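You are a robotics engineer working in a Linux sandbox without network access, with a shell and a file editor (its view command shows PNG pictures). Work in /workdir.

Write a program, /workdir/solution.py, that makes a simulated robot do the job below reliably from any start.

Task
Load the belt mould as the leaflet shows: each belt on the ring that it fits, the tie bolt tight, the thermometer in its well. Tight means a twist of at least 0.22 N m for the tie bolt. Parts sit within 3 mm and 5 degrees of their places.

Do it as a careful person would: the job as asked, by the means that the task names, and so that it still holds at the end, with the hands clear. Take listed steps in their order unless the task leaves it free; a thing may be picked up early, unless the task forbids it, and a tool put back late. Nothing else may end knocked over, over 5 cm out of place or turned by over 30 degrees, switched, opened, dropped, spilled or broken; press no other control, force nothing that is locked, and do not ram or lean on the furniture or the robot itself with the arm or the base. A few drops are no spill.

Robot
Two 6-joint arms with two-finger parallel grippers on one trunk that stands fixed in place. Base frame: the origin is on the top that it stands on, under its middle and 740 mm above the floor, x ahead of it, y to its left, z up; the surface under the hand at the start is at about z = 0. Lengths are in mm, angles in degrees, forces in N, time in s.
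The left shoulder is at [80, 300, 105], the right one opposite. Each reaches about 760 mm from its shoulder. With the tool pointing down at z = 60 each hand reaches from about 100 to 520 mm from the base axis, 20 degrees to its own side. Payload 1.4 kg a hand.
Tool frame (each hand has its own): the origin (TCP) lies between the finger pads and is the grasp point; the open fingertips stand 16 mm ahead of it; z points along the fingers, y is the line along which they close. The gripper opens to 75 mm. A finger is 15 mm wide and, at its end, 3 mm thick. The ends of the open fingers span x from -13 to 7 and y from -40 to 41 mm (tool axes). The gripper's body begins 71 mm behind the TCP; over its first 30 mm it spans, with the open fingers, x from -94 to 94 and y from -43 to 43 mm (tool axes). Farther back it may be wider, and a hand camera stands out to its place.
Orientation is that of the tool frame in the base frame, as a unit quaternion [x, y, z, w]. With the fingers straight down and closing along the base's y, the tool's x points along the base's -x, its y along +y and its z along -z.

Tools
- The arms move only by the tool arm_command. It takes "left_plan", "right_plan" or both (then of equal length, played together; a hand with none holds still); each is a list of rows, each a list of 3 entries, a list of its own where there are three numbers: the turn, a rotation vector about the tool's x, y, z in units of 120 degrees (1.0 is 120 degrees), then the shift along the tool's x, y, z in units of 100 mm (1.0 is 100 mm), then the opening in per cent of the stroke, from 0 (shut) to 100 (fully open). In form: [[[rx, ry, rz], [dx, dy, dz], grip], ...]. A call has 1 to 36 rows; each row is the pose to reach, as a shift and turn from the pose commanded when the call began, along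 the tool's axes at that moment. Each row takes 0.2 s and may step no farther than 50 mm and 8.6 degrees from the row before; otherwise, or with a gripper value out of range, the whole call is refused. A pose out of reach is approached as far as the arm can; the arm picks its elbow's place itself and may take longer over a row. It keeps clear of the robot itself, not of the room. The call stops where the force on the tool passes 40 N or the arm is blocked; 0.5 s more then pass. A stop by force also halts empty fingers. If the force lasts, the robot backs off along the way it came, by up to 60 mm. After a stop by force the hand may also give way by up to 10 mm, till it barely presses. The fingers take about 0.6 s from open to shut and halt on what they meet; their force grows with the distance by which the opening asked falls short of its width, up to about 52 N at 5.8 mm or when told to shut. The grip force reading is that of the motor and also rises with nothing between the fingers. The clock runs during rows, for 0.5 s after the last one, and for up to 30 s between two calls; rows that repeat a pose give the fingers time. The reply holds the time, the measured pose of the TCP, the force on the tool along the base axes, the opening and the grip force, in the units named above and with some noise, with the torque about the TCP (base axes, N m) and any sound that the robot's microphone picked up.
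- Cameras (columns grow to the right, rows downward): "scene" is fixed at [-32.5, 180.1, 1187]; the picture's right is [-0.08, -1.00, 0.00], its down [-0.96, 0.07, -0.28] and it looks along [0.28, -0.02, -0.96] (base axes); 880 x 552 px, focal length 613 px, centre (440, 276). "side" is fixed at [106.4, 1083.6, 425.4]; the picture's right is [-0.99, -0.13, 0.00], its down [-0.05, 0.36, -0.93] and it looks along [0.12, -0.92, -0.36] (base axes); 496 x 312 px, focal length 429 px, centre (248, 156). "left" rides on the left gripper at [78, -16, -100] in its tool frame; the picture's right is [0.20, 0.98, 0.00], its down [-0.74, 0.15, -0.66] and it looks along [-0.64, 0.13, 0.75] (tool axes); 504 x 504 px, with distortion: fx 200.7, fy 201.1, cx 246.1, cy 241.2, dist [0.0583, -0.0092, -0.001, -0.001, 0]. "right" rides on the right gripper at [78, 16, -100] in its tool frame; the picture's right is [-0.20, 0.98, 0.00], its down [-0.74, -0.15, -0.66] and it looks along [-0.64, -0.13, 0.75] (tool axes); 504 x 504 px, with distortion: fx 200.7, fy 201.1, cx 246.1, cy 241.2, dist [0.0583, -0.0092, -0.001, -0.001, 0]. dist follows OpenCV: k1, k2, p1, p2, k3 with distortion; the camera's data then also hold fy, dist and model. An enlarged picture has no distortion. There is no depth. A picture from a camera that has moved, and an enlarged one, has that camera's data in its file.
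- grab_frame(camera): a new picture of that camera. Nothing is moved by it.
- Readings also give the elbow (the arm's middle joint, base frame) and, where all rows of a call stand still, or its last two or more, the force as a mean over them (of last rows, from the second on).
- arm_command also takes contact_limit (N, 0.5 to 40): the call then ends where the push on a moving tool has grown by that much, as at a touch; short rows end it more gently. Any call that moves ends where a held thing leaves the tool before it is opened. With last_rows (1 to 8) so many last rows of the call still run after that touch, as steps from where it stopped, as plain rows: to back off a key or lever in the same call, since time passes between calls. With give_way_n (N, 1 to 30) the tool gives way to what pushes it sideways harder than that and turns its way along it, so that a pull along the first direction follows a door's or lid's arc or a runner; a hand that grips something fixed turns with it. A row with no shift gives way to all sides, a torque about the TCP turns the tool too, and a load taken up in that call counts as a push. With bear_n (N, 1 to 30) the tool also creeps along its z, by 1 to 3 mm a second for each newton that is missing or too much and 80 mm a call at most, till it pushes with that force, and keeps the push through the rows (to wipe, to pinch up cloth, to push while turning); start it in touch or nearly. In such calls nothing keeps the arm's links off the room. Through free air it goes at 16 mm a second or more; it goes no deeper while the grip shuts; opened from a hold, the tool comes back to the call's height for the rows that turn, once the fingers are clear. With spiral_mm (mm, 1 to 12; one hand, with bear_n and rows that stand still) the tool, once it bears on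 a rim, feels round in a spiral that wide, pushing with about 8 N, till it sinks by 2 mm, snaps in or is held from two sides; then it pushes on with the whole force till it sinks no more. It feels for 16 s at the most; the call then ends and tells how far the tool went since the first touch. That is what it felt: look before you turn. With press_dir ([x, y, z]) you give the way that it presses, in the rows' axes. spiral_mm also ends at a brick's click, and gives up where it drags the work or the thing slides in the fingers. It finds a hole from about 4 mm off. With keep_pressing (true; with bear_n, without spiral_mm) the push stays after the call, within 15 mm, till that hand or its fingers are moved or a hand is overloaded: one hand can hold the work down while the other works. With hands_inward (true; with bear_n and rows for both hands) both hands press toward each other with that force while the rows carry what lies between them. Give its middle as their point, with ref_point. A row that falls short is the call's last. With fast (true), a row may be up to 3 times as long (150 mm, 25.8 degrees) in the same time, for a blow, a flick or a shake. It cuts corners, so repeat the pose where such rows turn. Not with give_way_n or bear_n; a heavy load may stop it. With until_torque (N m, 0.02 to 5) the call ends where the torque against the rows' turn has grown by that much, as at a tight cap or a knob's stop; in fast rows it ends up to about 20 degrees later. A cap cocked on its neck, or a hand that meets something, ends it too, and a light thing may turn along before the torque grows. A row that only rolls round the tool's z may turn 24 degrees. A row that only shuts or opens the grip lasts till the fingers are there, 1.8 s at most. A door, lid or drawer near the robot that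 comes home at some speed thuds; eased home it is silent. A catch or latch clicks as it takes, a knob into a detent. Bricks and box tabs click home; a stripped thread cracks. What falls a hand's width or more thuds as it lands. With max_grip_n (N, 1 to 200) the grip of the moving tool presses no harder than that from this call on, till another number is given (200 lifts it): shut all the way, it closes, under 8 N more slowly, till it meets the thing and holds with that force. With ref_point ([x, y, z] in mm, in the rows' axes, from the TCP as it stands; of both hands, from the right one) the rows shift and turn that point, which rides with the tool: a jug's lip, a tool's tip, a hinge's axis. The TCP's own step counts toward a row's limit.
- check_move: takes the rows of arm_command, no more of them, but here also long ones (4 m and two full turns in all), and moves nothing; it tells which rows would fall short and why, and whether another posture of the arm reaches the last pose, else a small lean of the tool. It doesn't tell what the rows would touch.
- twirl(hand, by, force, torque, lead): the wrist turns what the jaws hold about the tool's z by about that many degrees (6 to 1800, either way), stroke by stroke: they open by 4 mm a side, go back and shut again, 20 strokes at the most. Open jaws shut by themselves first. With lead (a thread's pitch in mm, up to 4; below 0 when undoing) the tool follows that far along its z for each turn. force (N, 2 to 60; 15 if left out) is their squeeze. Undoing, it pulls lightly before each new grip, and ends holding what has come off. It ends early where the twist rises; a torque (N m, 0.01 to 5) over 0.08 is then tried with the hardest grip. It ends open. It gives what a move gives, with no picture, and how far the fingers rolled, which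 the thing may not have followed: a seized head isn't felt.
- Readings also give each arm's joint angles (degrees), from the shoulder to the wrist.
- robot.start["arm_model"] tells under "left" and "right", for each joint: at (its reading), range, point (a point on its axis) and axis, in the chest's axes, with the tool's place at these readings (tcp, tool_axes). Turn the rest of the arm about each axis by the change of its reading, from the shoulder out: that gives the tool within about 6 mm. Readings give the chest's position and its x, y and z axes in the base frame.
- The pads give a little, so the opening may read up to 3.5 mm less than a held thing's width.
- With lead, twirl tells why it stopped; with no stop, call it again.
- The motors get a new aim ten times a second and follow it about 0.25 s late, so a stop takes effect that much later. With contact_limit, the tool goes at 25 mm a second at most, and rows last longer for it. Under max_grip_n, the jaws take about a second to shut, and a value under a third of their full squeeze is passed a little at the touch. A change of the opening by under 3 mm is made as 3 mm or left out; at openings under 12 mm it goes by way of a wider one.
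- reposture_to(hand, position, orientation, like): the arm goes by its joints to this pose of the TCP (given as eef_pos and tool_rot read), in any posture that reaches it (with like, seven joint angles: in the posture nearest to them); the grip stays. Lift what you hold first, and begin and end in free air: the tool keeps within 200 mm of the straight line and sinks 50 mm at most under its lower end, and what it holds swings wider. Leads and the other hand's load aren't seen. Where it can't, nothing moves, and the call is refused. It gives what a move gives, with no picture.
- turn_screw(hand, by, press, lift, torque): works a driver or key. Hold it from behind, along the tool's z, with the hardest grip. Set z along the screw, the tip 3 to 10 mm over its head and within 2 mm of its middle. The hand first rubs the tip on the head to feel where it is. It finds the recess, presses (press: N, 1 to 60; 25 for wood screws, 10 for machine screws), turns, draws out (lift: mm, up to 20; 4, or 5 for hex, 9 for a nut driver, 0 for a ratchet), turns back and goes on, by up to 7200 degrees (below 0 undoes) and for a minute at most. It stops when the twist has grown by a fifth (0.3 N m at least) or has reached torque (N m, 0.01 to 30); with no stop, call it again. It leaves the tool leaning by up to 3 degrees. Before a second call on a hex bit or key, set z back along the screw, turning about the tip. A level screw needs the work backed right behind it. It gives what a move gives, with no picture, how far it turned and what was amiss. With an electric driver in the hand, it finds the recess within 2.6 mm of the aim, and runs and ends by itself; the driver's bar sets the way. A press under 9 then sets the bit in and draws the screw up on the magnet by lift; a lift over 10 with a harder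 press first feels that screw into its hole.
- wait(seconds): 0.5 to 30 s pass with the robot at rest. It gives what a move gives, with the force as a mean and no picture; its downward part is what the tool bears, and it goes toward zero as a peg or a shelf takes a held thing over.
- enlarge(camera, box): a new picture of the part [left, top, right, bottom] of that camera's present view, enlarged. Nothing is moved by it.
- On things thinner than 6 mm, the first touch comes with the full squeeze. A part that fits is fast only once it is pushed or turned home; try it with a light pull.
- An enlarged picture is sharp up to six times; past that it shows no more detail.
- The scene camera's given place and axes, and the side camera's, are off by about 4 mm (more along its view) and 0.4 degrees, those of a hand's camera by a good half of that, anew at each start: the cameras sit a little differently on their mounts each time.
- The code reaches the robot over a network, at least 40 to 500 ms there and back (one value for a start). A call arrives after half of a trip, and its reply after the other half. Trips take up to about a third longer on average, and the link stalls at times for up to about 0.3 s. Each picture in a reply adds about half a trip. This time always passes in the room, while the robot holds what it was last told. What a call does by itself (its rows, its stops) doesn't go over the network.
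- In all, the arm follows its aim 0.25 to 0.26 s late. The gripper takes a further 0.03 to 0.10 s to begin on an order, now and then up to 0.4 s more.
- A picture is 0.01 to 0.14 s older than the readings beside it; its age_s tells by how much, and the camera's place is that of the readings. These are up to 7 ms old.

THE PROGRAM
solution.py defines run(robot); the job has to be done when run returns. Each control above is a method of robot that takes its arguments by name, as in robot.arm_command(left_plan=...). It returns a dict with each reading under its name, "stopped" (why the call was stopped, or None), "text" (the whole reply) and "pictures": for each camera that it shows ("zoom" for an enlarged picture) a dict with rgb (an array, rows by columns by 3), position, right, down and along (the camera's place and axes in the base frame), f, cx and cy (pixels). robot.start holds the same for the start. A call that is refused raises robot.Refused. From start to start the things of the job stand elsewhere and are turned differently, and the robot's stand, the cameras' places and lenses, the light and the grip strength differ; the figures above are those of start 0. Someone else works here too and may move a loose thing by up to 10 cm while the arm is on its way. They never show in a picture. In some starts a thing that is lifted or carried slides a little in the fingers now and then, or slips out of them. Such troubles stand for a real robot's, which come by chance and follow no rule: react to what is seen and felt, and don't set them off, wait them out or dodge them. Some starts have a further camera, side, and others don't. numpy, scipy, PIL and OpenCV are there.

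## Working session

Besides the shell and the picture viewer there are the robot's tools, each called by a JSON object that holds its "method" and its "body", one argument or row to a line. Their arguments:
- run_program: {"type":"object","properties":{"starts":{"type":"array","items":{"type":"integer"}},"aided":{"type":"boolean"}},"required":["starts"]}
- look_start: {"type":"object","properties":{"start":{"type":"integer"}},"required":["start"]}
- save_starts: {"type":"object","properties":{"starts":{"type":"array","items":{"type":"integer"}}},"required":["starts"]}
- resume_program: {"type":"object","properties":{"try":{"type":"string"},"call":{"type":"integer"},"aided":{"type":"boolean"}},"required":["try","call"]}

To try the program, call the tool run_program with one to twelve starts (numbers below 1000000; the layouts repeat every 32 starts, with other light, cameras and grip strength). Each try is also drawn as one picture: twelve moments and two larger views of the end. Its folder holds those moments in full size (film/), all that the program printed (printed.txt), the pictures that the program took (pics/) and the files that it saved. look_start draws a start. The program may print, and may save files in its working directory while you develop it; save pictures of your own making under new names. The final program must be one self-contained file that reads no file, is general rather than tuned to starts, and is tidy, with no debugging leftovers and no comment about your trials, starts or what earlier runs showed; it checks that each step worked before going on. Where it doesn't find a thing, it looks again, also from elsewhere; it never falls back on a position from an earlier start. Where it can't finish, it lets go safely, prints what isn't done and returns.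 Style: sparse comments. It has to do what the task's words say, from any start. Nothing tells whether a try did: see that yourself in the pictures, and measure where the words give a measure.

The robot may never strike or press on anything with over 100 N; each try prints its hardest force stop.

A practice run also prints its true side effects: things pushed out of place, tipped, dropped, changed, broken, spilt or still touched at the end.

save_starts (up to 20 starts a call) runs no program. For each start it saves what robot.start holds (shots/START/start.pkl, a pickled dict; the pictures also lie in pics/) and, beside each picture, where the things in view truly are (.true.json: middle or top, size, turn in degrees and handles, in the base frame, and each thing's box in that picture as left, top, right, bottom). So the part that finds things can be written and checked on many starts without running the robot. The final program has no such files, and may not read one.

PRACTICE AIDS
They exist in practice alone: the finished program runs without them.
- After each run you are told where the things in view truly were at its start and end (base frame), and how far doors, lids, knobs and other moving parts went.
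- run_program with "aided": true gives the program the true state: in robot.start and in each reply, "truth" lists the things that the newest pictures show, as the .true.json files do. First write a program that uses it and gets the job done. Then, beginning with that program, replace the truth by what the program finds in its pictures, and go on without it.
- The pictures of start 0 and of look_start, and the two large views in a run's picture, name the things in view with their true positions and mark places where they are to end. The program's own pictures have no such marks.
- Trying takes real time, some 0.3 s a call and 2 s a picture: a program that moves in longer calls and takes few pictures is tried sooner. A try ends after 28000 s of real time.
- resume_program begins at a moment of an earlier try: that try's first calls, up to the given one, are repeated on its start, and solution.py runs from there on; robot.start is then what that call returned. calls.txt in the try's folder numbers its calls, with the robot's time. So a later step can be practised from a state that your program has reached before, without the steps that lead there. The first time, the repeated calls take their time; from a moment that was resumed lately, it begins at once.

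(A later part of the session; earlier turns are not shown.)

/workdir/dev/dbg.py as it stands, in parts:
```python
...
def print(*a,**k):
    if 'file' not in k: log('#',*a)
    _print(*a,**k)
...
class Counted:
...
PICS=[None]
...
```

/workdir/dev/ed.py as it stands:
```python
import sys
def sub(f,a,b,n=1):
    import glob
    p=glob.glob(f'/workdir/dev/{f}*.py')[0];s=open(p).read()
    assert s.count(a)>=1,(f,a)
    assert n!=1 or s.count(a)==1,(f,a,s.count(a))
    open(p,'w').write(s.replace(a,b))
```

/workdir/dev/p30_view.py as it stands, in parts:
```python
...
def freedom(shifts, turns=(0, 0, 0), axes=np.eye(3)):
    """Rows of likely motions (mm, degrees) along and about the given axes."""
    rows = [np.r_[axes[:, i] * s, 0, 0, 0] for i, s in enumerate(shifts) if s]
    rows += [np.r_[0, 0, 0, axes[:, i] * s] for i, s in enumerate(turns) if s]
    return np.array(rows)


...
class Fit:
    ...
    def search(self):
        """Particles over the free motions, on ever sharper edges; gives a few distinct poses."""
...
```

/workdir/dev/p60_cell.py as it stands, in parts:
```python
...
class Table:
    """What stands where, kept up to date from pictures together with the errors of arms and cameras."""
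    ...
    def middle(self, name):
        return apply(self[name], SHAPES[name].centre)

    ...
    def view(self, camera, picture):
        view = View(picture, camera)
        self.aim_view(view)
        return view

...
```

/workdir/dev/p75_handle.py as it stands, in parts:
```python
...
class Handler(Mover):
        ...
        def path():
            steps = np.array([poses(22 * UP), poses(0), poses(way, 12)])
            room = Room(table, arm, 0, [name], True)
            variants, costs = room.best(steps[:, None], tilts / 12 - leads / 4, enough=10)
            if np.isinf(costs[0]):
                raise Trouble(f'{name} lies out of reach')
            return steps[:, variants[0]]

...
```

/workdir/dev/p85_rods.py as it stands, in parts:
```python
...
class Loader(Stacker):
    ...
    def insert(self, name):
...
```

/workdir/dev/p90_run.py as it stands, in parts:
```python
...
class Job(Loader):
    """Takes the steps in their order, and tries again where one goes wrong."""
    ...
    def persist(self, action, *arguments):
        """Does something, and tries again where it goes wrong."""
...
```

View /workdir/m.png

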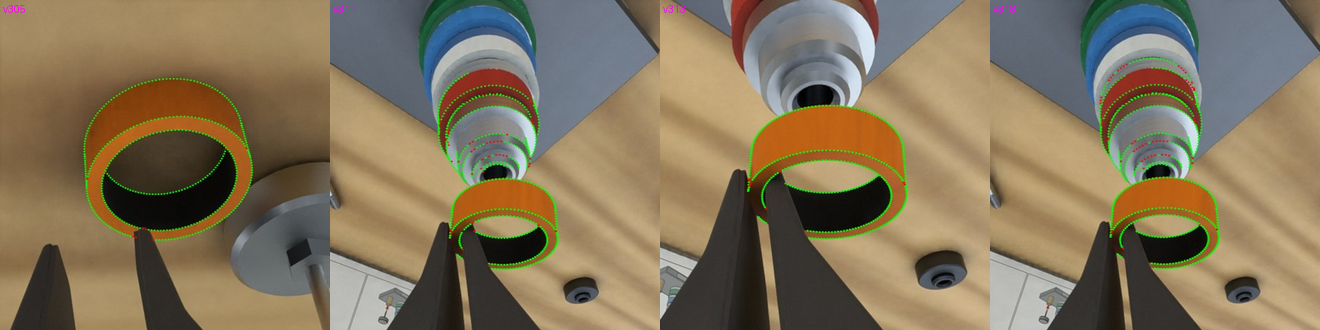

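```bash
cd /workdir && python - <<'E'
import sys;sys.path.insert(0,'/workdir/dev')
from ed import sub
sub('p75',"free = freedom((1.5 * scale, 0.5, 1.5 * scale), (1.5, 2.5 * scale, 1.5))","free = freedom((1.5 * scale, 0.5, 1.5 * scale), (1 + scale / 2, 2.5 * scale, 1 + scale / 2))")
E
for f in $(grep -l 'left the tool\|slipped out' runs/0[34]*/log.txt); do echo "== $f" | cut -c9-21; n=$(grep -n 'left the tool\|slipped out' $f | head -1 | cut -d: -f1); sed -n "1,$((n+14))p" $f | grep -E 'grip \(0,\) \{.max|TRUE|# |survey' | tail -7 | cut -c6-110 | sed 's/  */ /g; s/\. / /g; s/stopped in //; s/uncured //; s/ mould//' | tr '\n' '|'; echo; done
```

```text
032_start51/l
c112 TRUE belt 54 [304 200 60.] -> [304 200 53.] tilt 0|c123 grip (0,) {'max_grip_n': 30} 38.9 30.7|c124 TRUE medium r 0 [452 525 13.] -> [452 525 53.] tilt 0|c125 TRUE medium r 0 [452 525 53.] -> [459 462 13.] tilt 0|c125 # left arm stopped: row 6 (left hand): the held thing left the tool; the commanded pose i|c126 # ring 48 has slipped out of the hand|c140 survey scene 1s [('ring 48', array([466., 452., 13.]))] missing []|
032_start75/l
c112 TRUE belt 54 [304 98 67.] -> [303 98 71.] tilt 0|c116 TRUE belt 54 [305 98 70.] -> [304 99 63.] tilt 1|c118 TRUE belt 54 [304 99 61.] -> [304 99 53.] tilt 0|c128 grip (0,) {'max_grip_n': 30} 38.8 28.0|c129 # left arm stopped: row 5 (left hand): the held thing left the tool; the commanded pose i|c130 # ring 48 has slipped out of the hand|c144 survey scene 1s [('ring 48', array([522., 362., 13.]))] missing []|
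032_start79/l
c312 TRUE belt 36 [304 98 133.] -> [305 99 126.] tilt 0|c315 TRUE belt 36 [304 99 125.] -> [306 99 116.] tilt 0|c324 grip (0,) {'max_grip_n': 30} 37.4 28.2|c325 TRUE cover 0 [431 410 10.] -> [427 409 10.] tilt 0|c325 # left arm stopped: row 5 (left hand): the held thing left the tool; the commanded pose i|c326 # cover has slipped out of the hand|c340 survey scene 1s [('cover', array([434., 404., 10.]))] missing []|
032_start80/l
c454 TRUE thrust collar 0 [305 0 145.] -> [305 -19 145.] tilt 0|c454 TRUE tie bolt 0 [305 0 94.] -> [305 -19 94.] tilt 0|c454 TRUE base 0 [305 0 24.] -> [305 -19 24.] tilt 0|c454 # right arm stopped: row 16 (right hand): the held thing left the tool; the commanded pos|c462 grip (0,) {'max_grip_n': 35} 2.7 34.8|c463 TRUE dial thermomet 0 [ 413 -260 31.] -> [ 412 -260 67.] tilt 90|c465 TRUE dial thermomet 0 [ 412 -260 67.] -> [445 -33 225.] tilt 92|
034_start110/
c379 grip (0,) {'max_grip_n': 36} 33.8 33.6|c393 grip (0,) {'max_grip_n': 35} 2.8 34.9|c394 TRUE dial thermomet 0 [99 90 19.] -> [99 92 59.] tilt 90|c396 TRUE dial thermomet 0 [99 91 59.] -> [132 94 34.] tilt 180|c396 # left arm: row 5 (left hand): the held thing left the tool; the commanded pose is now th|c397 # thermometer has slipped out of the hand|c411 survey scene 2s [('thermometer', array([136., 95., 34.]))] missing []|
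034_start56/l
c215 TRUE belt 42 [ 293 -184 7.] -> [ 293 -183 50.] tilt 4|c216 TRUE belt 42 [ 293 -183 50.] -> [305 98 132.] tilt 4|c219 TRUE belt 42 [305 99 133.] -> [304 101 111.] tilt 0|c222 TRUE belt 42 [303 100 112.] -> [304 101 101.] tilt 0|c223 TRUE belt 42 [304 101 101.] -> [303 100 95.] tilt 0|c236 TRUE smallest 0 [483 70 13.] -> [490 66 13.] tilt 0|c236 # left arm: row 1 (left hand): the held thing left the tool; the commanded pose is now th|
034_start61/l
c14 survey scene 22s missing []|c47 grip (0,) {'max_grip_n': 30} 51.2 27.3|c48 TRUE largest 0 [ 95 125 13.] -> [ 94 131 13.] tilt 0|c48 # left arm: row 5 (left hand): the held thing left the tool; the commanded pose is now the|c49 # ring 60 has slipped out of the hand|c61 survey scene 1s [('ring 60', array([ 99., 132., 13.]))] missing []|
034_start89/l
c199 TRUE belt 60 [428 210 51.] -> [428 210 39.] tilt 0|c200 TRUE belt 60 [428 210 39.] -> [428 210 32.] tilt 0|c209 grip (0,) {'max_grip_n': 30} 45.1 27.3|c210 TRUE large ri 0 [615 498 13.] -> [611 496 13.] tilt 0|c210 # left arm: row 5 (left hand): the held thing left the tool; the commanded pose is now th|c211 # ring 54 has slipped out of the hand|c223 survey scene 1s [('ring 54', array([612., 493., 13.]))] missing []|
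041_start129/
c287 grip (0,) {'max_grip_n': 12} 3.7 14.5|c304 grip (0,) {'max_grip_n': 30} 37.4 28.5|c324 grip (0,) {'max_grip_n': 30} 27.3 29.1|c346 grip (0,) {'max_grip_n': 35} 6.6 52.9|c349 # right arm: row 5 (right hand): the held thing left the tool; the commanded pose is now |c350 # bolt has slipped out of the hand|c362 survey scene 4s [('bolt', array([110., -8., 14.]))] missing []|
041_start159/
c236 grip (0,) {'max_grip_n': 30} 26.6 26.6|c237 TRUE smallest 0 [139 383 13.] -> [138 383 54.] tilt 0|c238 TRUE smallest 0 [138 383 54.] -> [376 441 373.] tilt 87|c239 TRUE smallest 0 [376 441 373.] -> [290 382 13.] tilt 0|c239 # left arm: row 5 (left hand): the held thing left the tool; the commanded pose is now th|c240 # ring 36 has slipped out of the hand|c253 survey scene 1s [('ring 36', array([295., 379., 13.]))] missing []|
045_start217/
c14 survey scene 47s missing []|c49 grip (0,) {'max_grip_n': 30} 37.7 27.2|c50 # left arm: row 5 (left hand): the held thing left the tool; the commanded pose is now the|c51 # cover has slipped out of the hand|c63 survey scene 1s [('cover', array([694., 270., 10.]))] missing []|
045_start220/
c232 grip (0,) {'max_grip_n': 12} 4.2 10.4|c256 grip (0,) {'max_grip_n': 30} 37.2 26.9|c275 grip (0,) {'max_grip_n': 30} 27.2 29.8|c296 grip (0,) {'max_grip_n': 35} 38.1 30.3|c299 # right arm: row 6 (right hand): the held thing left the tool; the commanded pose is now |c300 # bolt has slipped out of the hand|c312 survey scene 4s [('bolt', array([ 458., -396., 17.]))] missing []|
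```

```bash
cd /workdir && cat > dev/e26.py <<'E'

def run(robot):
    _d=Table.discover
    def discover(self,search,names):
        _d(self,search,[n for n in names if n!='base' or search.view.camera!='scene'])
    Table.discover=discover
    PICS[0]=robot.start['pictures'];job=Job(Table(Counted(robot)))
    job.persist(job.unfold);job.persist(job.get_ready)
    print({n:job.table.middle(n).round().tolist() for n in ('base','leaflet') if n in job.table.things})
E
./mk e26
```

```text
(no output)
```

{"method": "run_program", "body": {
  "starts": [206,215]
}}

```text
start 206: the program ran to its end; ended at 155 s after 79 calls; force stops 0; side effects: none; picture: runs/047_start206/film.png
truly, at the start (base frame, mm): largest mould ring middle [637.0, 539.0, 13.0], turned 23.0 degrees; uncured belt middle [0.0, -188.0, 6.0], turned 73.0 degrees; large mould ring middle [300.0, 343.0, 13.0], turned 34.0 degrees; uncured belt middle [234.0, -56.0, 6.0], turned 166.0 degrees; medium mould ring middle [209.0, 391.0, 13.0], turned -124.0 degrees; uncured belt middle [176.0, -141.0, 6.0], turned 169.0 degrees; small mould ring middle [405.0, 439.0, 13.0], turned -22.0 degrees; uncured belt middle [183.0, 165.0, 6.0], turned 15.0 degrees; smallest mould ring middle [544.0, 372.0, 13.0], turned 179.0 degrees; uncured belt middle [131.0, 21.0, 6.0], turned 110.0 degrees; mould cover middle [653.0, 295.0, 10.0], turned 15.0 degrees; thrust collar middle [498.0, 297.0, 8.0], turned -7.0 degrees; dial thermometer middle [197.0, -62.0, 19.0], turned 99.0 degrees; tie bolt middle [386.0, -4.0, 12.0], turned 161.0 degrees; roll of belting middle [170.0, -495.0, 20.0], turned 45.0 degrees; bolt holder middle [230.0, -202.0, 45.0], turned -135.0 degrees
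truly, at the end (base frame, mm): largest mould ring middle [637.0, 539.0, 13.0], turned 23.0 degrees; uncured belt middle [0.0, -188.0, 6.0], turned 73.0 degrees; large mould ring middle [300.0, 343.0, 13.0], turned 34.0 degrees; uncured belt middle [234.0, -56.0, 6.0], turned 166.0 degrees; medium mould ring middle [209.0, 391.0, 13.0], turned -124.0 degrees; uncured belt middle [176.0, -141.0, 6.0], turned 169.0 degrees; small mould ring middle [405.0, 439.0, 13.0], turned -22.0 degrees; uncured belt middle [183.0, 165.0, 6.0], turned 15.0 degrees; smallest mould ring middle [544.0, 372.0, 13.0], turned 179.0 degrees; uncured belt middle [131.0, 21.0, 6.0], turned 110.0 degrees; mould cover middle [653.0, 295.0, 10.0], turned 15.0 degrees; thrust collar middle [498.0, 297.0, 8.0], turned -7.0 degrees; dial thermometer middle [197.0, -62.0, 19.0], turned 99.0 degrees; tie bolt middle [386.0, -4.0, 12.0], turned 161.0 degrees; mould base middle [357.0, 138.0, 24.0], turned -135.0 degrees; bolt holder middle [230.0, -202.0, 45.0], turned -135.0 degrees
{'base': [353.0, 143.0, 10.0], 'leaflet': [582.0, -85.0, 132.0]}

start 215: the program ran to its end; ended at 151 s after 79 calls; force stops 0; side effects: none; picture: runs/047_start215/film.png
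truly, at the start (base frame, mm): largest mould ring middle [350.0, 143.0, 13.0], turned -89.0 degrees; uncured belt middle [127.0, -55.0, 6.0], turned -49.0 degrees; large mould ring middle [286.0, 255.0, 13.0], turned 176.0 degrees; uncured belt middle [374.0, -181.0, 6.0], turned -23.0 degrees; medium mould ring middle [299.0, 373.0, 13.0], turned 25.0 degrees; uncured belt middle [456.0, -217.0, 6.0], turned 173.0 degrees; small mould ring middle [556.0, 270.0, 13.0], turned 156.0 degrees; uncured belt middle [261.0, -148.0, 6.0], turned 0.0 degrees; smallest mould ring middle [182.0, 33.0, 13.0], turned -94.0 degrees; uncured belt middle [531.0, -284.0, 6.0], turned 92.0 degrees; mould cover middle [411.0, 402.0, 10.0], turned 101.0 degrees; thrust collar middle [466.0, -3.0, 8.0], turned 174.0 degrees; dial thermometer middle [413.0, -222.0, 12.0], turned -81.0 degrees; tie bolt middle [370.0, -436.0, 12.0], turned -49.0 degrees; bolt holder middle [365.0, -312.0, 45.0], turned -95.0 degrees; mould base middle [305.0, 0.0, 24.0], turned -90.0 degrees
truly, at the end (base frame, mm): largest mould ring middle [350.0, 143.0, 13.0], turned -89.0 degrees; uncured belt middle [127.0, -55.0, 6.0], turned -49.0 degrees; large mould ring middle [286.0, 255.0, 13.0], turned 176.0 degrees; uncured belt middle [374.0, -181.0, 6.0], turned -23.0 degrees; medium mould ring middle [299.0, 373.0, 13.0], turned 25.0 degrees; uncured belt middle [456.0, -217.0, 6.0], turned 173.0 degrees; small mould ring middle [556.0, 270.0, 13.0], turned 156.0 degrees; uncured belt middle [261.0, -148.0, 6.0], turned 0.0 degrees; smallest mould ring middle [182.0, 33.0, 13.0], turned -94.0 degrees; uncured belt middle [531.0, -284.0, 6.0], turned 92.0 degrees; mould cover middle [411.0, 402.0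, 10.0], turned 101.0 degrees; thrust collar middle [466.0, -3.0, 8.0], turned 174.0 degrees; dial thermometer middle [413.0, -222.0, 12.0], turned -81.0 degrees; tie bolt middle [370.0, -436.0, 12.0], turned -49.0 degrees; mould base middle [305.0, 0.0, 24.0], turned -90.0 degrees; bolt holder middle [365.0, -312.0, 45.0], turned -95.0 degrees
{'base': [306.0, 1.0, 10.0], 'leaflet': [655.0, -1.0, 132.0]}
```

```bash
cd /workdir && ./mk && awk 'length>120{print FNR": "length}' solution.py; cp solution.py keep/sol_048.py && ./mk e0
```

```text
(no output)
```

{"method": "run_program", "body": {
  "starts": [224,226,227,228,230,231,234,236,242,247,255,240]
}}

```text
start 224: the program ran to its end; ended at 1666 s after 502 calls; force stops 0; side effects: none; picture: runs/048_start224/film.png
truly, at the start (base frame, mm): largest mould ring middle [167.0, 234.0, 13.0], turned -67.0 degrees; uncured belt middle [151.0, 83.0, 6.0], turned -8.0 degrees; large mould ring middle [423.0, 148.0, 13.0], turned -117.0 degrees; uncured belt middle [555.0, -265.0, 6.0], turned 108.0 degrees; medium mould ring middle [320.0, 329.0, 13.0], turned -162.0 degrees; uncured belt middle [462.0, -383.0, 6.0], turned 103.0 degrees; small mould ring middle [383.0, 523.0, 13.0], turned 25.0 degrees; uncured belt middle [411.0, 18.0, 6.0], turned 110.0 degrees; smallest mould ring middle [172.0, 412.0, 13.0], turned -86.0 degrees; uncured belt middle [321.0, -124.0, 6.0], turned 156.0 degrees; mould cover middle [476.0, 253.0, 10.0], turned 76.0 degrees; thrust collar middle [486.0, -29.0, 8.0], turned 46.0 degrees; dial thermometer middle [606.0, -382.0, 34.0], turned -117.0 degrees; tie bolt middle [301.0, -312.0, 12.0], turned 32.0 degrees; bolt holder middle [455.0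, -230.0, 45.0], turned -90.0 degrees; mould base middle [305.0, 100.0, 24.0], turned -90.0 degrees
truly, at the end (base frame, mm): largest mould ring middle [306.0, 100.0, 31.0], turned -132.0 degrees; uncured belt middle [305.0, 100.0, 32.0], turned 18.0 degrees; large mould ring middle [306.0, 100.0, 52.0], turned -128.0 degrees; uncured belt middle [306.0, 100.0, 53.0], turned 168.0 degrees; medium mould ring middle [306.0, 100.0, 73.0], turned 157.0 degrees; uncured belt middle [306.0, 100.0, 74.0], turned 168.0 degrees; small mould ring middle [306.0, 101.0, 94.0], turned -47.0 degrees; uncured belt middle [306.0, 100.0, 95.0], turned 84.0 degrees; smallest mould ring middle [306.0, 101.0, 115.0], turned 153.0 degrees; uncured belt middle [306.0, 101.0, 116.0], turned 179.0 degrees; mould cover middle [306.0, 101.0, 132.0], turned 46.0 degrees; thrust collar middle [305.0, 101.0, 145.0], turned 65.0 degrees; dial thermometer middle [306.0, 32.0, 52.0], turned 106.0 degrees; tie bolt middle [305.0, 100.0, 94.0], turned 151.0 degrees
ring 60 was not where it had been seen
The mould is loaded.

start 226: the program ran to its end; ended at 1573 s after 466 calls; force stops 0; side effects: none; picture: runs/048_start226/film.png
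truly, at the start (base frame, mm): largest mould ring middle [439.0, 178.0, 13.0], turned 179.0 degrees; uncured belt middle [107.0, -119.0, 6.0], turned 86.0 degrees; large mould ring middle [436.0, -93.0, 13.0], turned -164.0 degrees; uncured belt middle [242.0, -155.0, 6.0], turned 60.0 degrees; medium mould ring middle [322.0, 315.0, 13.0], turned 119.0 degrees; uncured belt middle [436.0, -175.0, 6.0], turned -86.0 degrees; small mould ring middle [239.0, 383.0, 13.0], turned 59.0 degrees; uncured belt middle [330.0, -262.0, 6.0], turned -97.0 degrees; smallest mould ring middle [111.0, 8.0, 13.0], turned -125.0 degrees; uncured belt middle [218.0, -319.0, 6.0], turned -81.0 degrees; mould cover middle [435.0, 93.0, 10.0], turned -131.0 degrees; thrust collar middle [360.0, 186.0, 8.0], turned 143.0 degrees; dial thermometer middle [255.0, -204.0, 34.0], turned -54.0 degrees; tie bolt middle [548.0, -371.0, 12.0], turned 31.0 degrees; bolt holder middle [455.0, -330.0, 45.0], turned -90.0 degrees; mould base middle [305.0, 0.0, 24.0], turned -90.0 degrees
truly, at the end (base frame, mm): largest mould ring middle [306.0, 0.0, 31.0], turned 151.0 degrees; uncured belt middle [306.0, -1.0, 32.0], turned 116.0 degrees; large mould ring middle [306.0, -1.0, 52.0], turned -144.0 degrees; uncured belt middle [305.0, -1.0, 53.0], turned 69.0 degrees; medium mould ring middle [306.0, -1.0, 73.0], turned 71.0 degrees; uncured belt middle [306.0, -1.0, 74.0], turned -60.0 degrees; small mould ring middle [306.0, -1.0, 94.0], turned -43.0 degrees; uncured belt middle [306.0, -1.0, 95.0], turned -56.0 degrees; smallest mould ring middle [306.0, -1.0, 115.0], turned -96.0 degrees; uncured belt middle [306.0, -1.0, 116.0], turned 20.0 degrees; mould cover middle [306.0, 0.0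, 132.0], turned -151.0 degrees; thrust collar middle [306.0, 0.0, 145.0], turned 112.0 degrees; dial thermometer middle [305.0, -69.0, 52.0], turned 94.0 degrees; tie bolt middle [305.0, 0.0, 94.0], turned -171.0 degrees
ring 48 was not where it had been seen
The mould is loaded.

start 227: the program ran to its end; ended at 1470 s after 521 calls; force stops 0; side effects: none; picture: runs/048_start227/film.png
truly, at the start (base frame, mm): largest mould ring middle [191.0, 438.0, 13.0], turned -91.0 degrees; uncured belt middle [164.0, -91.0, 6.0], turned 21.0 degrees; large mould ring middle [160.0, 27.0, 13.0], turned -130.0 degrees; uncured belt middle [370.0, -231.0, 6.0], turned 83.0 degrees; medium mould ring middle [264.0, 182.0, 13.0], turned -27.0 degrees; uncured belt middle [314.0, -421.0, 6.0], turned 158.0 degrees; small mould ring middle [353.0, 171.0, 13.0], turned 23.0 degrees; uncured belt middle [460.0, -106.0, 6.0], turned 76.0 degrees; smallest mould ring middle [184.0, 275.0, 13.0], turned -7.0 degrees; uncured belt middle [412.0, 96.0, 6.0], turned -11.0 degrees; mould cover middle [457.0, 172.0, 10.0], turned 13.0 degrees; thrust collar middle [380.0, 318.0, 8.0], turned 33.0 degrees; dial thermometer middle [291.0, -130.0, 34.0], turned -44.0 degrees; tie bolt middle [201.0, -187.0, 12.0], turned -109.0 degrees; bolt holder middle [455.0, -330.0, 45.0], turned -90.0 degrees; mould base middle [305.0, 0.0, 24.0], turned -90.0 degrees
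truly, at the end (base frame, mm): largest mould ring middle [305.0, -1.0, 31.0], turned 159.0 degrees; uncured belt middle [305.0, 0.0, 32.0], turned 2.0 degrees; large mould ring middle [306.0, 0.0, 52.0], turned -151.0 degrees; uncured belt middle [306.0, -1.0, 53.0], turned 120.0 degrees; medium mould ring middle [306.0, 0.0, 73.0], turned -48.0 degrees; uncured belt middle [306.0, 0.0, 74.0], turned -131.0 degrees; small mould ring middle [306.0, 0.0, 94.0], turned -18.0 degrees; uncured belt middle [306.0, -1.0, 95.0], turned 99.0 degrees; smallest mould ring middle [306.0, -1.0, 115.0], turned -89.0 degrees; uncured belt middle [306.0, 0.0, 116.0], turned -33.0 degrees; mould cover middle [305.0, -1.0, 132.0], turned -29.0 degrees; thrust collar middle [305.0, -1.0, 145.0], turned -29.0 degrees; dial thermometer middle [305.0, -68.0, 52.0], turned 64.0 degrees; tie bolt middle [305.0, 0.0, 94.0], turned 175.0 degrees
ring 42 was not where it had been seen
The mould is loaded.

start 228: the program ran to its end; ended at 1532 s after 479 calls; force stops 0; side effects: none; picture: runs/048_start228/film.png
truly, at the start (base frame, mm): largest mould ring middle [160.0, 428.0, 13.0], turned -174.0 degrees; uncured belt middle [333.0, -409.0, 6.0], turned -88.0 degrees; large mould ring middle [259.0, 348.0, 13.0], turned 105.0 degrees; uncured belt middle [245.0, -193.0, 6.0], turned -91.0 degrees; medium mould ring middle [417.0, 432.0, 13.0], turned 162.0 degrees; uncured belt middle [682.0, -182.0, 6.0], turned 32.0 degrees; small mould ring middle [223.0, -40.0, 13.0], turned -156.0 degrees; uncured belt middle [318.0, -81.0, 6.0], turned 116.0 degrees; smallest mould ring middle [311.0, 242.0, 13.0], turned -105.0 degrees; uncured belt middle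 [204.0, 99.0, 6.0], turned 88.0 degrees; mould cover middle [493.0, 21.0, 10.0], turned -12.0 degrees; thrust collar middle [405.0, 56.0, 8.0], turned -28.0 degrees; dial thermometer middle [274.0, -288.0, 34.0], turned 85.0 degrees; tie bolt middle [412.0, -40.0, 12.0], turned 3.0 degrees; bolt holder middle [455.0, -230.0, 45.0], turned -90.0 degrees; mould base middle [305.0, 100.0, 24.0], turned -90.0 degrees
truly, at the end (base frame, mm): largest mould ring middle [305.0, 100.0, 31.0], turned 170.0 degrees; uncured belt middle [305.0, 100.0, 32.0], turned -10.0 degrees; large mould ring middle [305.0, 101.0, 52.0], turned 54.0 degrees; uncured belt middle [305.0, 101.0, 53.0], turned -44.0 degrees; medium mould ring middle [306.0, 101.0, 73.0], turned 103.0 degrees; uncured belt middle [306.0, 101.0, 74.0], turned 78.0 degrees; small mould ring middle [306.0, 101.0, 94.0], turned -136.0 degrees; uncured belt middle [306.0, 100.0, 95.0], turned 134.0 degrees; smallest mould ring middle [306.0, 100.0, 115.0], turned -135.0 degrees; uncured belt middle [306.0, 101.0, 116.0], turned 105.0 degrees; mould cover middle [306.0, 100.0, 132.0], turned -22.0 degrees; thrust collar middle [306.0, 100.0, 145.0], turned -18.0 degrees; dial thermometer middle [305.0, 33.0, 52.0], turned 179.0 degrees; tie bolt middle [305.0, 100.0, 94.0], turned 35.0 degrees
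ring 60 was not where it had been seen
The mould is loaded.

start 230: the program ran to its end; ended at 1526 s after 481 calls; force stops 0; side effects: none; picture: runs/048_start230/film.png
truly, at the start (base frame, mm): largest mould ring middle [429.0, 211.0, 13.0], turned -99.0 degrees; uncured belt middle [148.0, 67.0, 6.0], turned -154.0 degrees; large mould ring middle [180.0, 242.0, 13.0], turned 14.0 degrees; uncured belt middle [362.0, -150.0, 6.0], turned -137.0 degrees; medium mould ring middle [241.0, 371.0, 13.0], turned -36.0 degrees; uncured belt middle [470.0, -326.0, 6.0], turned 42.0 degrees; small mould ring middle [384.0, 134.0, 13.0], turned 97.0 degrees; uncured belt middle [244.0, -267.0, 6.0], turned -84.0 degrees; smallest mould ring middle [292.0, 216.0, 13.0], turned -2.0 degrees; uncured belt middle [504.0, -185.0, 6.0], turned 98.0 degrees; mould cover middle [441.0, -6.0, 10.0], turned 34.0 degrees; thrust collar middle [418.0, 289.0, 8.0], turned 159.0 degrees; dial thermometer middle [288.0, -241.0, 34.0], turned 136.0 degrees; tie bolt middle [267.0, -386.0, 12.0], turned 103.0 degrees; bolt holder middle [372.0, -307.0, 45.0], turned -92.0 degrees; mould base middle [305.0, 0.0, 24.0], turned -90.0 degrees
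truly, at the end (base frame, mm): largest mould ring middle [305.0, 0.0, 31.0], turned -139.0 degrees; uncured belt middle [305.0, 0.0, 32.0], turned -137.0 degrees; large mould ring middle [304.0, 1.0, 52.0], turned -45.0 degrees; uncured belt middle [304.0, 1.0, 53.0], turned -117.0 degrees; medium mould ring middle [304.0, 1.0, 73.0], turned -119.0 degrees; uncured belt middle [304.0, 0.0, 74.0], turned 100.0 degrees; small mould ring middle [304.0, 1.0, 94.0], turned 64.0 degrees; uncured belt middle [305.0, 1.0, 95.0], turned -26.0 degrees; smallest mould ring middle [305.0, 1.0, 115.0], turned -34.0 degrees; uncured belt middle [305.0, 0.0, 116.0], turned 130.0 degrees; mould cover middle [305.0, 1.0, 132.0], turned 20.0 degrees; thrust collar middle [305.0, 1.0, 145.0], turned 110.0 degrees; dial thermometer middle [306.0, -68.0, 52.0], turned 109.0 degrees; tie bolt middle [305.0, 0.0, 94.0], turned -149.0 degrees
The mould is loaded.

start 231: the program ran to its end; ended at 1330 s after 447 calls; force stops 0; side effects: none; picture: runs/048_start231/film.png
truly, at the start (base frame, mm): largest mould ring middle [724.0, 256.0, 13.0], turned 11.0 degrees; uncured belt middle [190.0, -186.0, 6.0], turned 47.0 degrees; large mould ring middle [332.0, 361.0, 13.0], turned -78.0 degrees; uncured belt middle [260.0, 296.0, 6.0], turned 55.0 degrees; medium mould ring middle [670.0, 508.0, 13.0], turned 43.0 degrees; uncured belt middle [369.0, -84.0, 6.0], turned 176.0 degrees; small mould ring middle [658.0, 185.0, 13.0], turned 90.0 degrees; uncured belt middle [478.0, 17.0, 6.0], turned 117.0 degrees; smallest mould ring middle [688.0, 378.0, 13.0], turned -43.0 degrees; uncured belt middle [128.0, 153.0, 6.0], turned 65.0 degrees; mould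 cover middle [555.0, 265.0, 10.0], turned 51.0 degrees; thrust collar middle [276.0, 41.0, 8.0], turned 71.0 degrees; dial thermometer middle [-47.0, -180.0, 34.0], turned 55.0 degrees; tie bolt middle [266.0, -101.0, 19.0], turned 126.0 degrees; mould base middle [392.0, 173.0, 24.0], turned -135.0 degrees; bolt holder middle [307.0, -207.0, 45.0], turned -129.0 degrees
truly, at the end (base frame, mm): largest mould ring middle [393.0, 173.0, 31.0], turned -18.0 degrees; uncured belt middle [392.0, 173.0, 32.0], turned 102.0 degrees; large mould ring middle [393.0, 173.0, 52.0], turned -108.0 degrees; uncured belt middle [392.0, 173.0, 53.0], turned 21.0 degrees; medium mould ring middle [393.0, 173.0, 73.0], turned 3.0 degrees; uncured belt middle [393.0, 173.0, 74.0], turned -145.0 degrees; small mould ring middle [393.0, 173.0, 94.0], turned 79.0 degrees; uncured belt middle [393.0, 173.0, 95.0], turned 128.0 degrees; smallest mould ring middle [393.0, 173.0, 115.0], turned -75.0 degrees; uncured belt middle [393.0, 173.0, 116.0], turned 78.0 degrees; mould cover middle [393.0, 173.0, 132.0], turned 31.0 degrees; thrust collar middle [393.0, 173.0, 145.0], turned 100.0 degrees; dial thermometer middle [344.0, 125.0, 52.0], turned -97.0 degrees; tie bolt middle [393.0, 173.0, 94.0], turned -102.0 degrees
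The mould is loaded.

start 234: the program ran to its end; ended at 1253 s after 439 calls; force stops 0; side effects: none; picture: runs/048_start234/film.png
truly, at the start (base frame, mm): largest mould ring middle [487.0, 430.0, 13.0], turned 12.0 degrees; uncured belt middle [167.0, 17.0, 6.0], turned -100.0 degrees; large mould ring middle [651.0, 416.0, 13.0], turned 49.0 degrees; uncured belt middle [436.0, 50.0, 6.0], turned 35.0 degrees; medium mould ring middle [618.0, 609.0, 13.0], turned 49.0 degrees; uncured belt middle [60.0, -98.0, 6.0], turned 2.0 degrees; small mould ring middle [388.0, 338.0, 13.0], turned -36.0 degrees; uncured belt middle [197.0, 245.0, 6.0], turned -102.0 degrees; smallest mould ring middle [688.0, 298.0, 13.0], turned -115.0 degrees; uncured belt middle [299.0, 308.0, 6.0], turned 8.0 degrees; mould cover middle [545.0, 100.0, 10.0], turned 104.0 degrees; thrust collar middle [562.0, 170.0, 8.0], turned 55.0 degrees; dial thermometer middle [451.0, 85.0, 13.0], turned -19.0 degrees; tie bolt middle [392.0, -236.0, 12.0], turned -61.0 degrees; mould base middle [428.0, 209.0, 24.0], turned -135.0 degrees; roll of belting middle [240.0, -424.0, 20.0], turned 45.0 degrees
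truly, at the end (base frame, mm): largest mould ring middle [427.0, 208.0, 31.0], turned -18.0 degrees; uncured belt middle [427.0, 208.0, 32.0], turned -40.0 degrees; large mould ring middle [428.0, 209.0, 52.0], turned 29.0 degrees; uncured belt middle [428.0, 209.0, 53.0], turned 55.0 degrees; medium mould ring middle [428.0, 209.0, 73.0], turned 9.0 degrees; uncured belt middle [428.0, 209.0, 74.0], turned 92.0 degrees; small mould ring middle [428.0, 209.0, 94.0], turned -54.0 degrees; uncured belt middle [427.0, 209.0, 95.0], turned -129.0 degrees; smallest mould ring middle [428.0, 210.0, 115.0], turned -126.0 degrees; uncured belt middle [428.0, 210.0, 116.0], turned -12.0 degrees; mould cover middle [428.0, 209.0, 132.0], turned 114.0 degrees; thrust collar middle [428.0, 209.0, 145.0], turned 44.0 degrees; dial thermometer middle [379.0, 160.0, 52.0], turned -170.0 degrees; tie bolt middle [428.0, 209.0, 94.0], turned -177.0 degrees
The mould is loaded.

start 236: the program ran to its end; ended at 1147 s after 426 calls; force stops 0; side effects: none; picture: runs/048_start236/film.png
truly, at the start (base frame, mm): largest mould ring middle [297.0, 253.0, 13.0], turned -46.0 degrees; uncured belt middle [364.0, -287.0, 6.0], turned -12.0 degrees; large mould ring middle [85.0, 151.0, 13.0], turned -20.0 degrees; uncured belt middle [448.0, -190.0, 6.0], turned 143.0 degrees; medium mould ring middle [355.0, 72.0, 13.0], turned -45.0 degrees; uncured belt middle [605.0, -383.0, 6.0], turned 84.0 degrees; small mould ring middle [185.0, 79.0, 13.0], turned -97.0 degrees; uncured belt middle [161.0, -85.0, 6.0], turned 53.0 degrees; smallest mould ring middle [447.0, 63.0, 13.0], turned -51.0 degrees; uncured belt middle [362.0, -537.0, 6.0], turned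 -72.0 degrees; mould cover middle [462.0, -53.0, 10.0], turned 115.0 degrees; thrust collar middle [211.0, -199.0, 8.0], turned -4.0 degrees; dial thermometer middle [573.0, -593.0, 34.0], turned -170.0 degrees; tie bolt middle [229.0, -541.0, 12.0], turned -170.0 degrees; bolt holder middle [455.0, -430.0, 45.0], turned -90.0 degrees; mould base middle [305.0, -100.0, 24.0], turned -90.0 degrees
truly, at the end (base frame, mm): 
ring 42 was not where it had been seen
right arm: stopped in row 7 (right hand): the held thing left the tool; the commanded pose is now the measured one
ring 42 has slipped out of the hand
ring 42 is not seen in its place
right arm: held back
right arm: held back
right arm: held back
right arm: held back
ring 42 was not where it had been seen
right arm: held back
right arm: held back
right arm: held back
right arm: held back
thermometer was not where it had been seen
Not done: stack ring 42, stack belt 42, stack ring 36, stack belt 36, stack cover, stack collar, insert bolt, confirm bolt, tighten bolt, insert thermometer, confirm thermometer

start 242: the program ran to its end; ended at 1301 s after 464 calls; force stops 0; side effects: none; picture: runs/048_start242/film.png
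truly, at the start (base frame, mm): largest mould ring middle [303.0, 535.0, 13.0], turned -55.0 degrees; uncured belt middle [39.0, 105.0, 6.0], turned -105.0 degrees; large mould ring middle [336.0, 376.0, 13.0], turned -102.0 degrees; uncured belt middle [141.0, 43.0, 6.0], turned 155.0 degrees; medium mould ring middle [-50.0, 609.0, 13.0], turned -139.0 degrees; uncured belt middle [373.0, 183.0, 6.0], turned 36.0 degrees; small mould ring middle [216.0, 526.0, 13.0], turned -89.0 degrees; uncured belt middle [173.0, 201.0, 6.0], turned 158.0 degrees; smallest mould ring middle [369.0, 669.0, 13.0], turned 152.0 degrees; uncured belt middle [389.0, 98.0, 6.0], turned 170.0 degrees; mould cover middle [7.0, 434.0, 10.0], turned -45.0 degrees; thrust collar middle [342.0, 303.0, 8.0], turned -98.0 degrees; dial thermometer middle [307.0, -4.0, 19.0], turned 179.0 degrees; tie bolt middle [304.0, 130.0, 12.0], turned -157.0 degrees; leaflet middle [527.0, 376.0, 133.0], turned -92.0 degrees; roll of belting middle [520.0, -230.0, 20.0], turned 90.0 degrees
truly, at the end (base frame, mm): largest mould ring middle [205.0, 350.0, 31.0], turned -65.0 degrees; uncured belt middle [205.0, 349.0, 32.0], turned 26.0 degrees; large mould ring middle [206.0, 349.0, 52.0], turned -83.0 degrees; uncured belt middle [205.0, 349.0, 53.0], turned -107.0 degrees; medium mould ring middle [206.0, 349.0, 73.0], turned 150.0 degrees; uncured belt middle [206.0, 349.0, 74.0], turned 78.0 degrees; small mould ring middle [206.0, 349.0, 94.0], turned -120.0 degrees; uncured belt middle [206.0, 350.0, 95.0], turned -172.0 degrees; smallest mould ring middle [206.0, 350.0, 115.0], turned 133.0 degrees; uncured belt middle [206.0, 349.0, 116.0], turned -130.0 degrees; mould cover middle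 [206.0, 350.0, 132.0], turned -167.0 degrees; thrust collar middle [206.0, 350.0, 145.0], turned -88.0 degrees; dial thermometer middle [206.0, 282.0, 52.0], turned -23.0 degrees; tie bolt middle [205.0, 350.0, 94.0], turned -46.0 degrees
thermometer does not go into its hole
The mould is loaded.

start 247: the program ran to its end; ended at 1535 s after 512 calls; force stops 0; side effects: none; picture: runs/048_start247/film.png
truly, at the start (base frame, mm): largest mould ring middle [350.0, 143.0, 13.0], turned -89.0 degrees; uncured belt middle [127.0, -55.0, 6.0], turned -49.0 degrees; large mould ring middle [286.0, 255.0, 13.0], turned 176.0 degrees; uncured belt middle [374.0, -181.0, 6.0], turned -23.0 degrees; medium mould ring middle [299.0, 373.0, 13.0], turned 25.0 degrees; uncured belt middle [456.0, -217.0, 6.0], turned 173.0 degrees; small mould ring middle [556.0, 270.0, 13.0], turned 156.0 degrees; uncured belt middle [261.0, -148.0, 6.0], turned 0.0 degrees; smallest mould ring middle [182.0, 33.0, 13.0], turned -94.0 degrees; uncured belt middle [531.0, -284.0, 6.0], turned 92.0 degrees; mould cover middle [411.0, 402.0, 10.0], turned 101.0 degrees; thrust collar middle [466.0, -3.0, 8.0], turned 174.0 degrees; dial thermometer middle [413.0, -222.0, 12.0], turned -81.0 degrees; tie bolt middle [370.0, -436.0, 12.0], turned -49.0 degrees; bolt holder middle [365.0, -312.0, 45.0], turned -95.0 degrees; mould base middle [305.0, 0.0, 24.0], turned -90.0 degrees
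truly, at the end (base frame, mm): largest mould ring middle [305.0, 1.0, 31.0], turned -108.0 degrees; uncured belt middle [305.0, 1.0, 32.0], turned -18.0 degrees; large mould ring middle [305.0, 1.0, 52.0], turned 136.0 degrees; uncured belt middle [305.0, 1.0, 53.0], turned 6.0 degrees; medium mould ring middle [305.0, 1.0, 73.0], turned -44.0 degrees; uncured belt middle [304.0, 1.0, 74.0], turned -157.0 degrees; small mould ring middle [305.0, 1.0, 94.0], turned 107.0 degrees; uncured belt middle [304.0, 0.0, 95.0], turned 16.0 degrees; smallest mould ring middle [305.0, 0.0, 115.0], turned -114.0 degrees; uncured belt middle [305.0, 1.0, 116.0], turned 143.0 degrees; mould cover middle [304.0, 0.0, 132.0], turned 30.0 degrees; thrust collar middle [304.0, 0.0, 145.0], turned -178.0 degrees; dial thermometer middle [305.0, -67.0, 52.0], turned -153.0 degrees; tie bolt middle [305.0, 0.0, 94.0], turned -158.0 degrees
belt 42 was not where it had been seen
The mould is loaded.

start 255: the program ran to its end; ended at 1442 s after 456 calls; force stops 0; side effects: none; picture: runs/048_start255/film.png
truly, at the start (base frame, mm): largest mould ring middle [370.0, 266.0, 13.0], turned 118.0 degrees; uncured belt middle [221.0, -77.0, 6.0], turned 137.0 degrees; large mould ring middle [437.0, 134.0, 13.0], turned -133.0 degrees; uncured belt middle [464.0, -6.0, 6.0], turned -32.0 degrees; medium mould ring middle [267.0, 468.0, 13.0], turned 8.0 degrees; uncured belt middle [345.0, -49.0, 6.0], turned -104.0 degrees; small mould ring middle [255.0, 346.0, 13.0], turned -117.0 degrees; uncured belt middle [466.0, -102.0, 6.0], turned 87.0 degrees; smallest mould ring middle [139.0, 383.0, 13.0], turned -177.0 degrees; uncured belt middle [220.0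, -397.0, 6.0], turned 51.0 degrees; mould cover middle [448.0, 548.0, 10.0], turned -145.0 degrees; thrust collar middle [193.0, 134.0, 8.0], turned 14.0 degrees; dial thermometer middle [360.0, -132.0, 34.0], turned 79.0 degrees; tie bolt middle [408.0, -312.0, 19.0], turned -95.0 degrees; bolt holder middle [499.0, -222.0, 45.0], turned -102.0 degrees; mould base middle [305.0, 100.0, 24.0], turned -90.0 degrees
truly, at the end (base frame, mm): largest mould ring middle [306.0, 100.0, 31.0], turned 88.0 degrees; uncured belt middle [305.0, 100.0, 32.0], turned 166.0 degrees; large mould ring middle [306.0, 100.0, 52.0], turned -154.0 degrees; uncured belt middle [306.0, 100.0, 53.0], turned -12.0 degrees; medium mould ring middle [306.0, 99.0, 73.0], turned -72.0 degrees; uncured belt middle [306.0, 99.0, 74.0], turned -94.0 degrees; small mould ring middle [306.0, 100.0, 94.0], turned 172.0 degrees; uncured belt middle [306.0, 99.0, 95.0], turned 131.0 degrees; smallest mould ring middle [306.0, 100.0, 115.0], turned -79.0 degrees; uncured belt middle [307.0, 100.0, 116.0], turned 170.0 degrees; mould cover middle [306.0, 100.0, 132.0], turned 145.0 degrees; thrust collar middle [306.0, 100.0, 145.0], turned 12.0 degrees; dial thermometer middle [306.0, 31.0, 52.0], turned -50.0 degrees; tie bolt middle [305.0, 100.0, 94.0], turned 167.0 degrees
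The mould is loaded.

start 240: the program ran to its end; ended at 1408 s after 491 calls; force stops 0; side effects: none; picture: runs/048_start240/film.png
truly, at the start (base frame, mm): largest mould ring middle [298.0, 315.0, 13.0], turned 13.0 degrees; uncured belt middle [279.0, -192.0, 6.0], turned -69.0 degrees; large mould ring middle [443.0, -107.0, 13.0], turned -82.0 degrees; uncured belt middle [133.0, -153.0, 6.0], turned 67.0 degrees; medium mould ring middle [479.0, 369.0, 13.0], turned 62.0 degrees; uncured belt middle [337.0, -279.0, 6.0], turned -35.0 degrees; small mould ring middle [295.0, 177.0, 13.0], turned -164.0 degrees; uncured belt middle [297.0, -498.0, 6.0], turned 119.0 degrees; smallest mould ring middle [455.0, 136.0, 13.0], turned 144.0 degrees; uncured belt middle [509.0, -419.0, 6.0], turned 177.0 degrees; mould cover middle [90.0, 146.0, 10.0], turned 176.0 degrees; thrust collar middle [237.0, 389.0, 8.0], turned 97.0 degrees; dial thermometer middle [413.0, -260.0, 31.0], turned 169.0 degrees; tie bolt middle [527.0, -290.0, 18.0], turned -74.0 degrees; bolt holder middle [442.0, -277.0, 45.0], turned -96.0 degrees; mould base middle [305.0, 0.0, 24.0], turned -90.0 degrees
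truly, at the end (base frame, mm): largest mould ring middle [305.0, 0.0, 31.0], turned -36.0 degrees; uncured belt middle [304.0, -1.0, 32.0], turned -41.0 degrees; large mould ring middle [305.0, 0.0, 52.0], turned -62.0 degrees; uncured belt middle [305.0, -1.0, 53.0], turned 112.0 degrees; medium mould ring middle [305.0, -1.0, 73.0], turned 1.0 degrees; uncured belt middle [306.0, -1.0, 74.0], turned 11.0 degrees; small mould ring middle [305.0, -1.0, 94.0], turned 166.0 degrees; uncured belt middle [305.0, -1.0, 95.0], turned -150.0 degrees; smallest mould ring middle [306.0, -1.0, 115.0], turned 119.0 degrees; uncured belt middle [306.0, -1.0, 116.0], turned -116.0 degrees; mould cover middle [306.0, 0.0, 132.0], turned 118.0 degrees; thrust collar middle [306.0, 0.0, 145.0], turned 7.0 degrees; dial thermometer middle [306.0, -68.0, 52.0], turned 159.0 degrees; tie bolt middle [305.0, 0.0, 94.0], turned -177.0 degrees
left arm: stopped in row 5 (left hand): the held thing left the tool; the commanded pose is now the measured one
ring 42 has slipped out of the hand
The mould is loaded.
```

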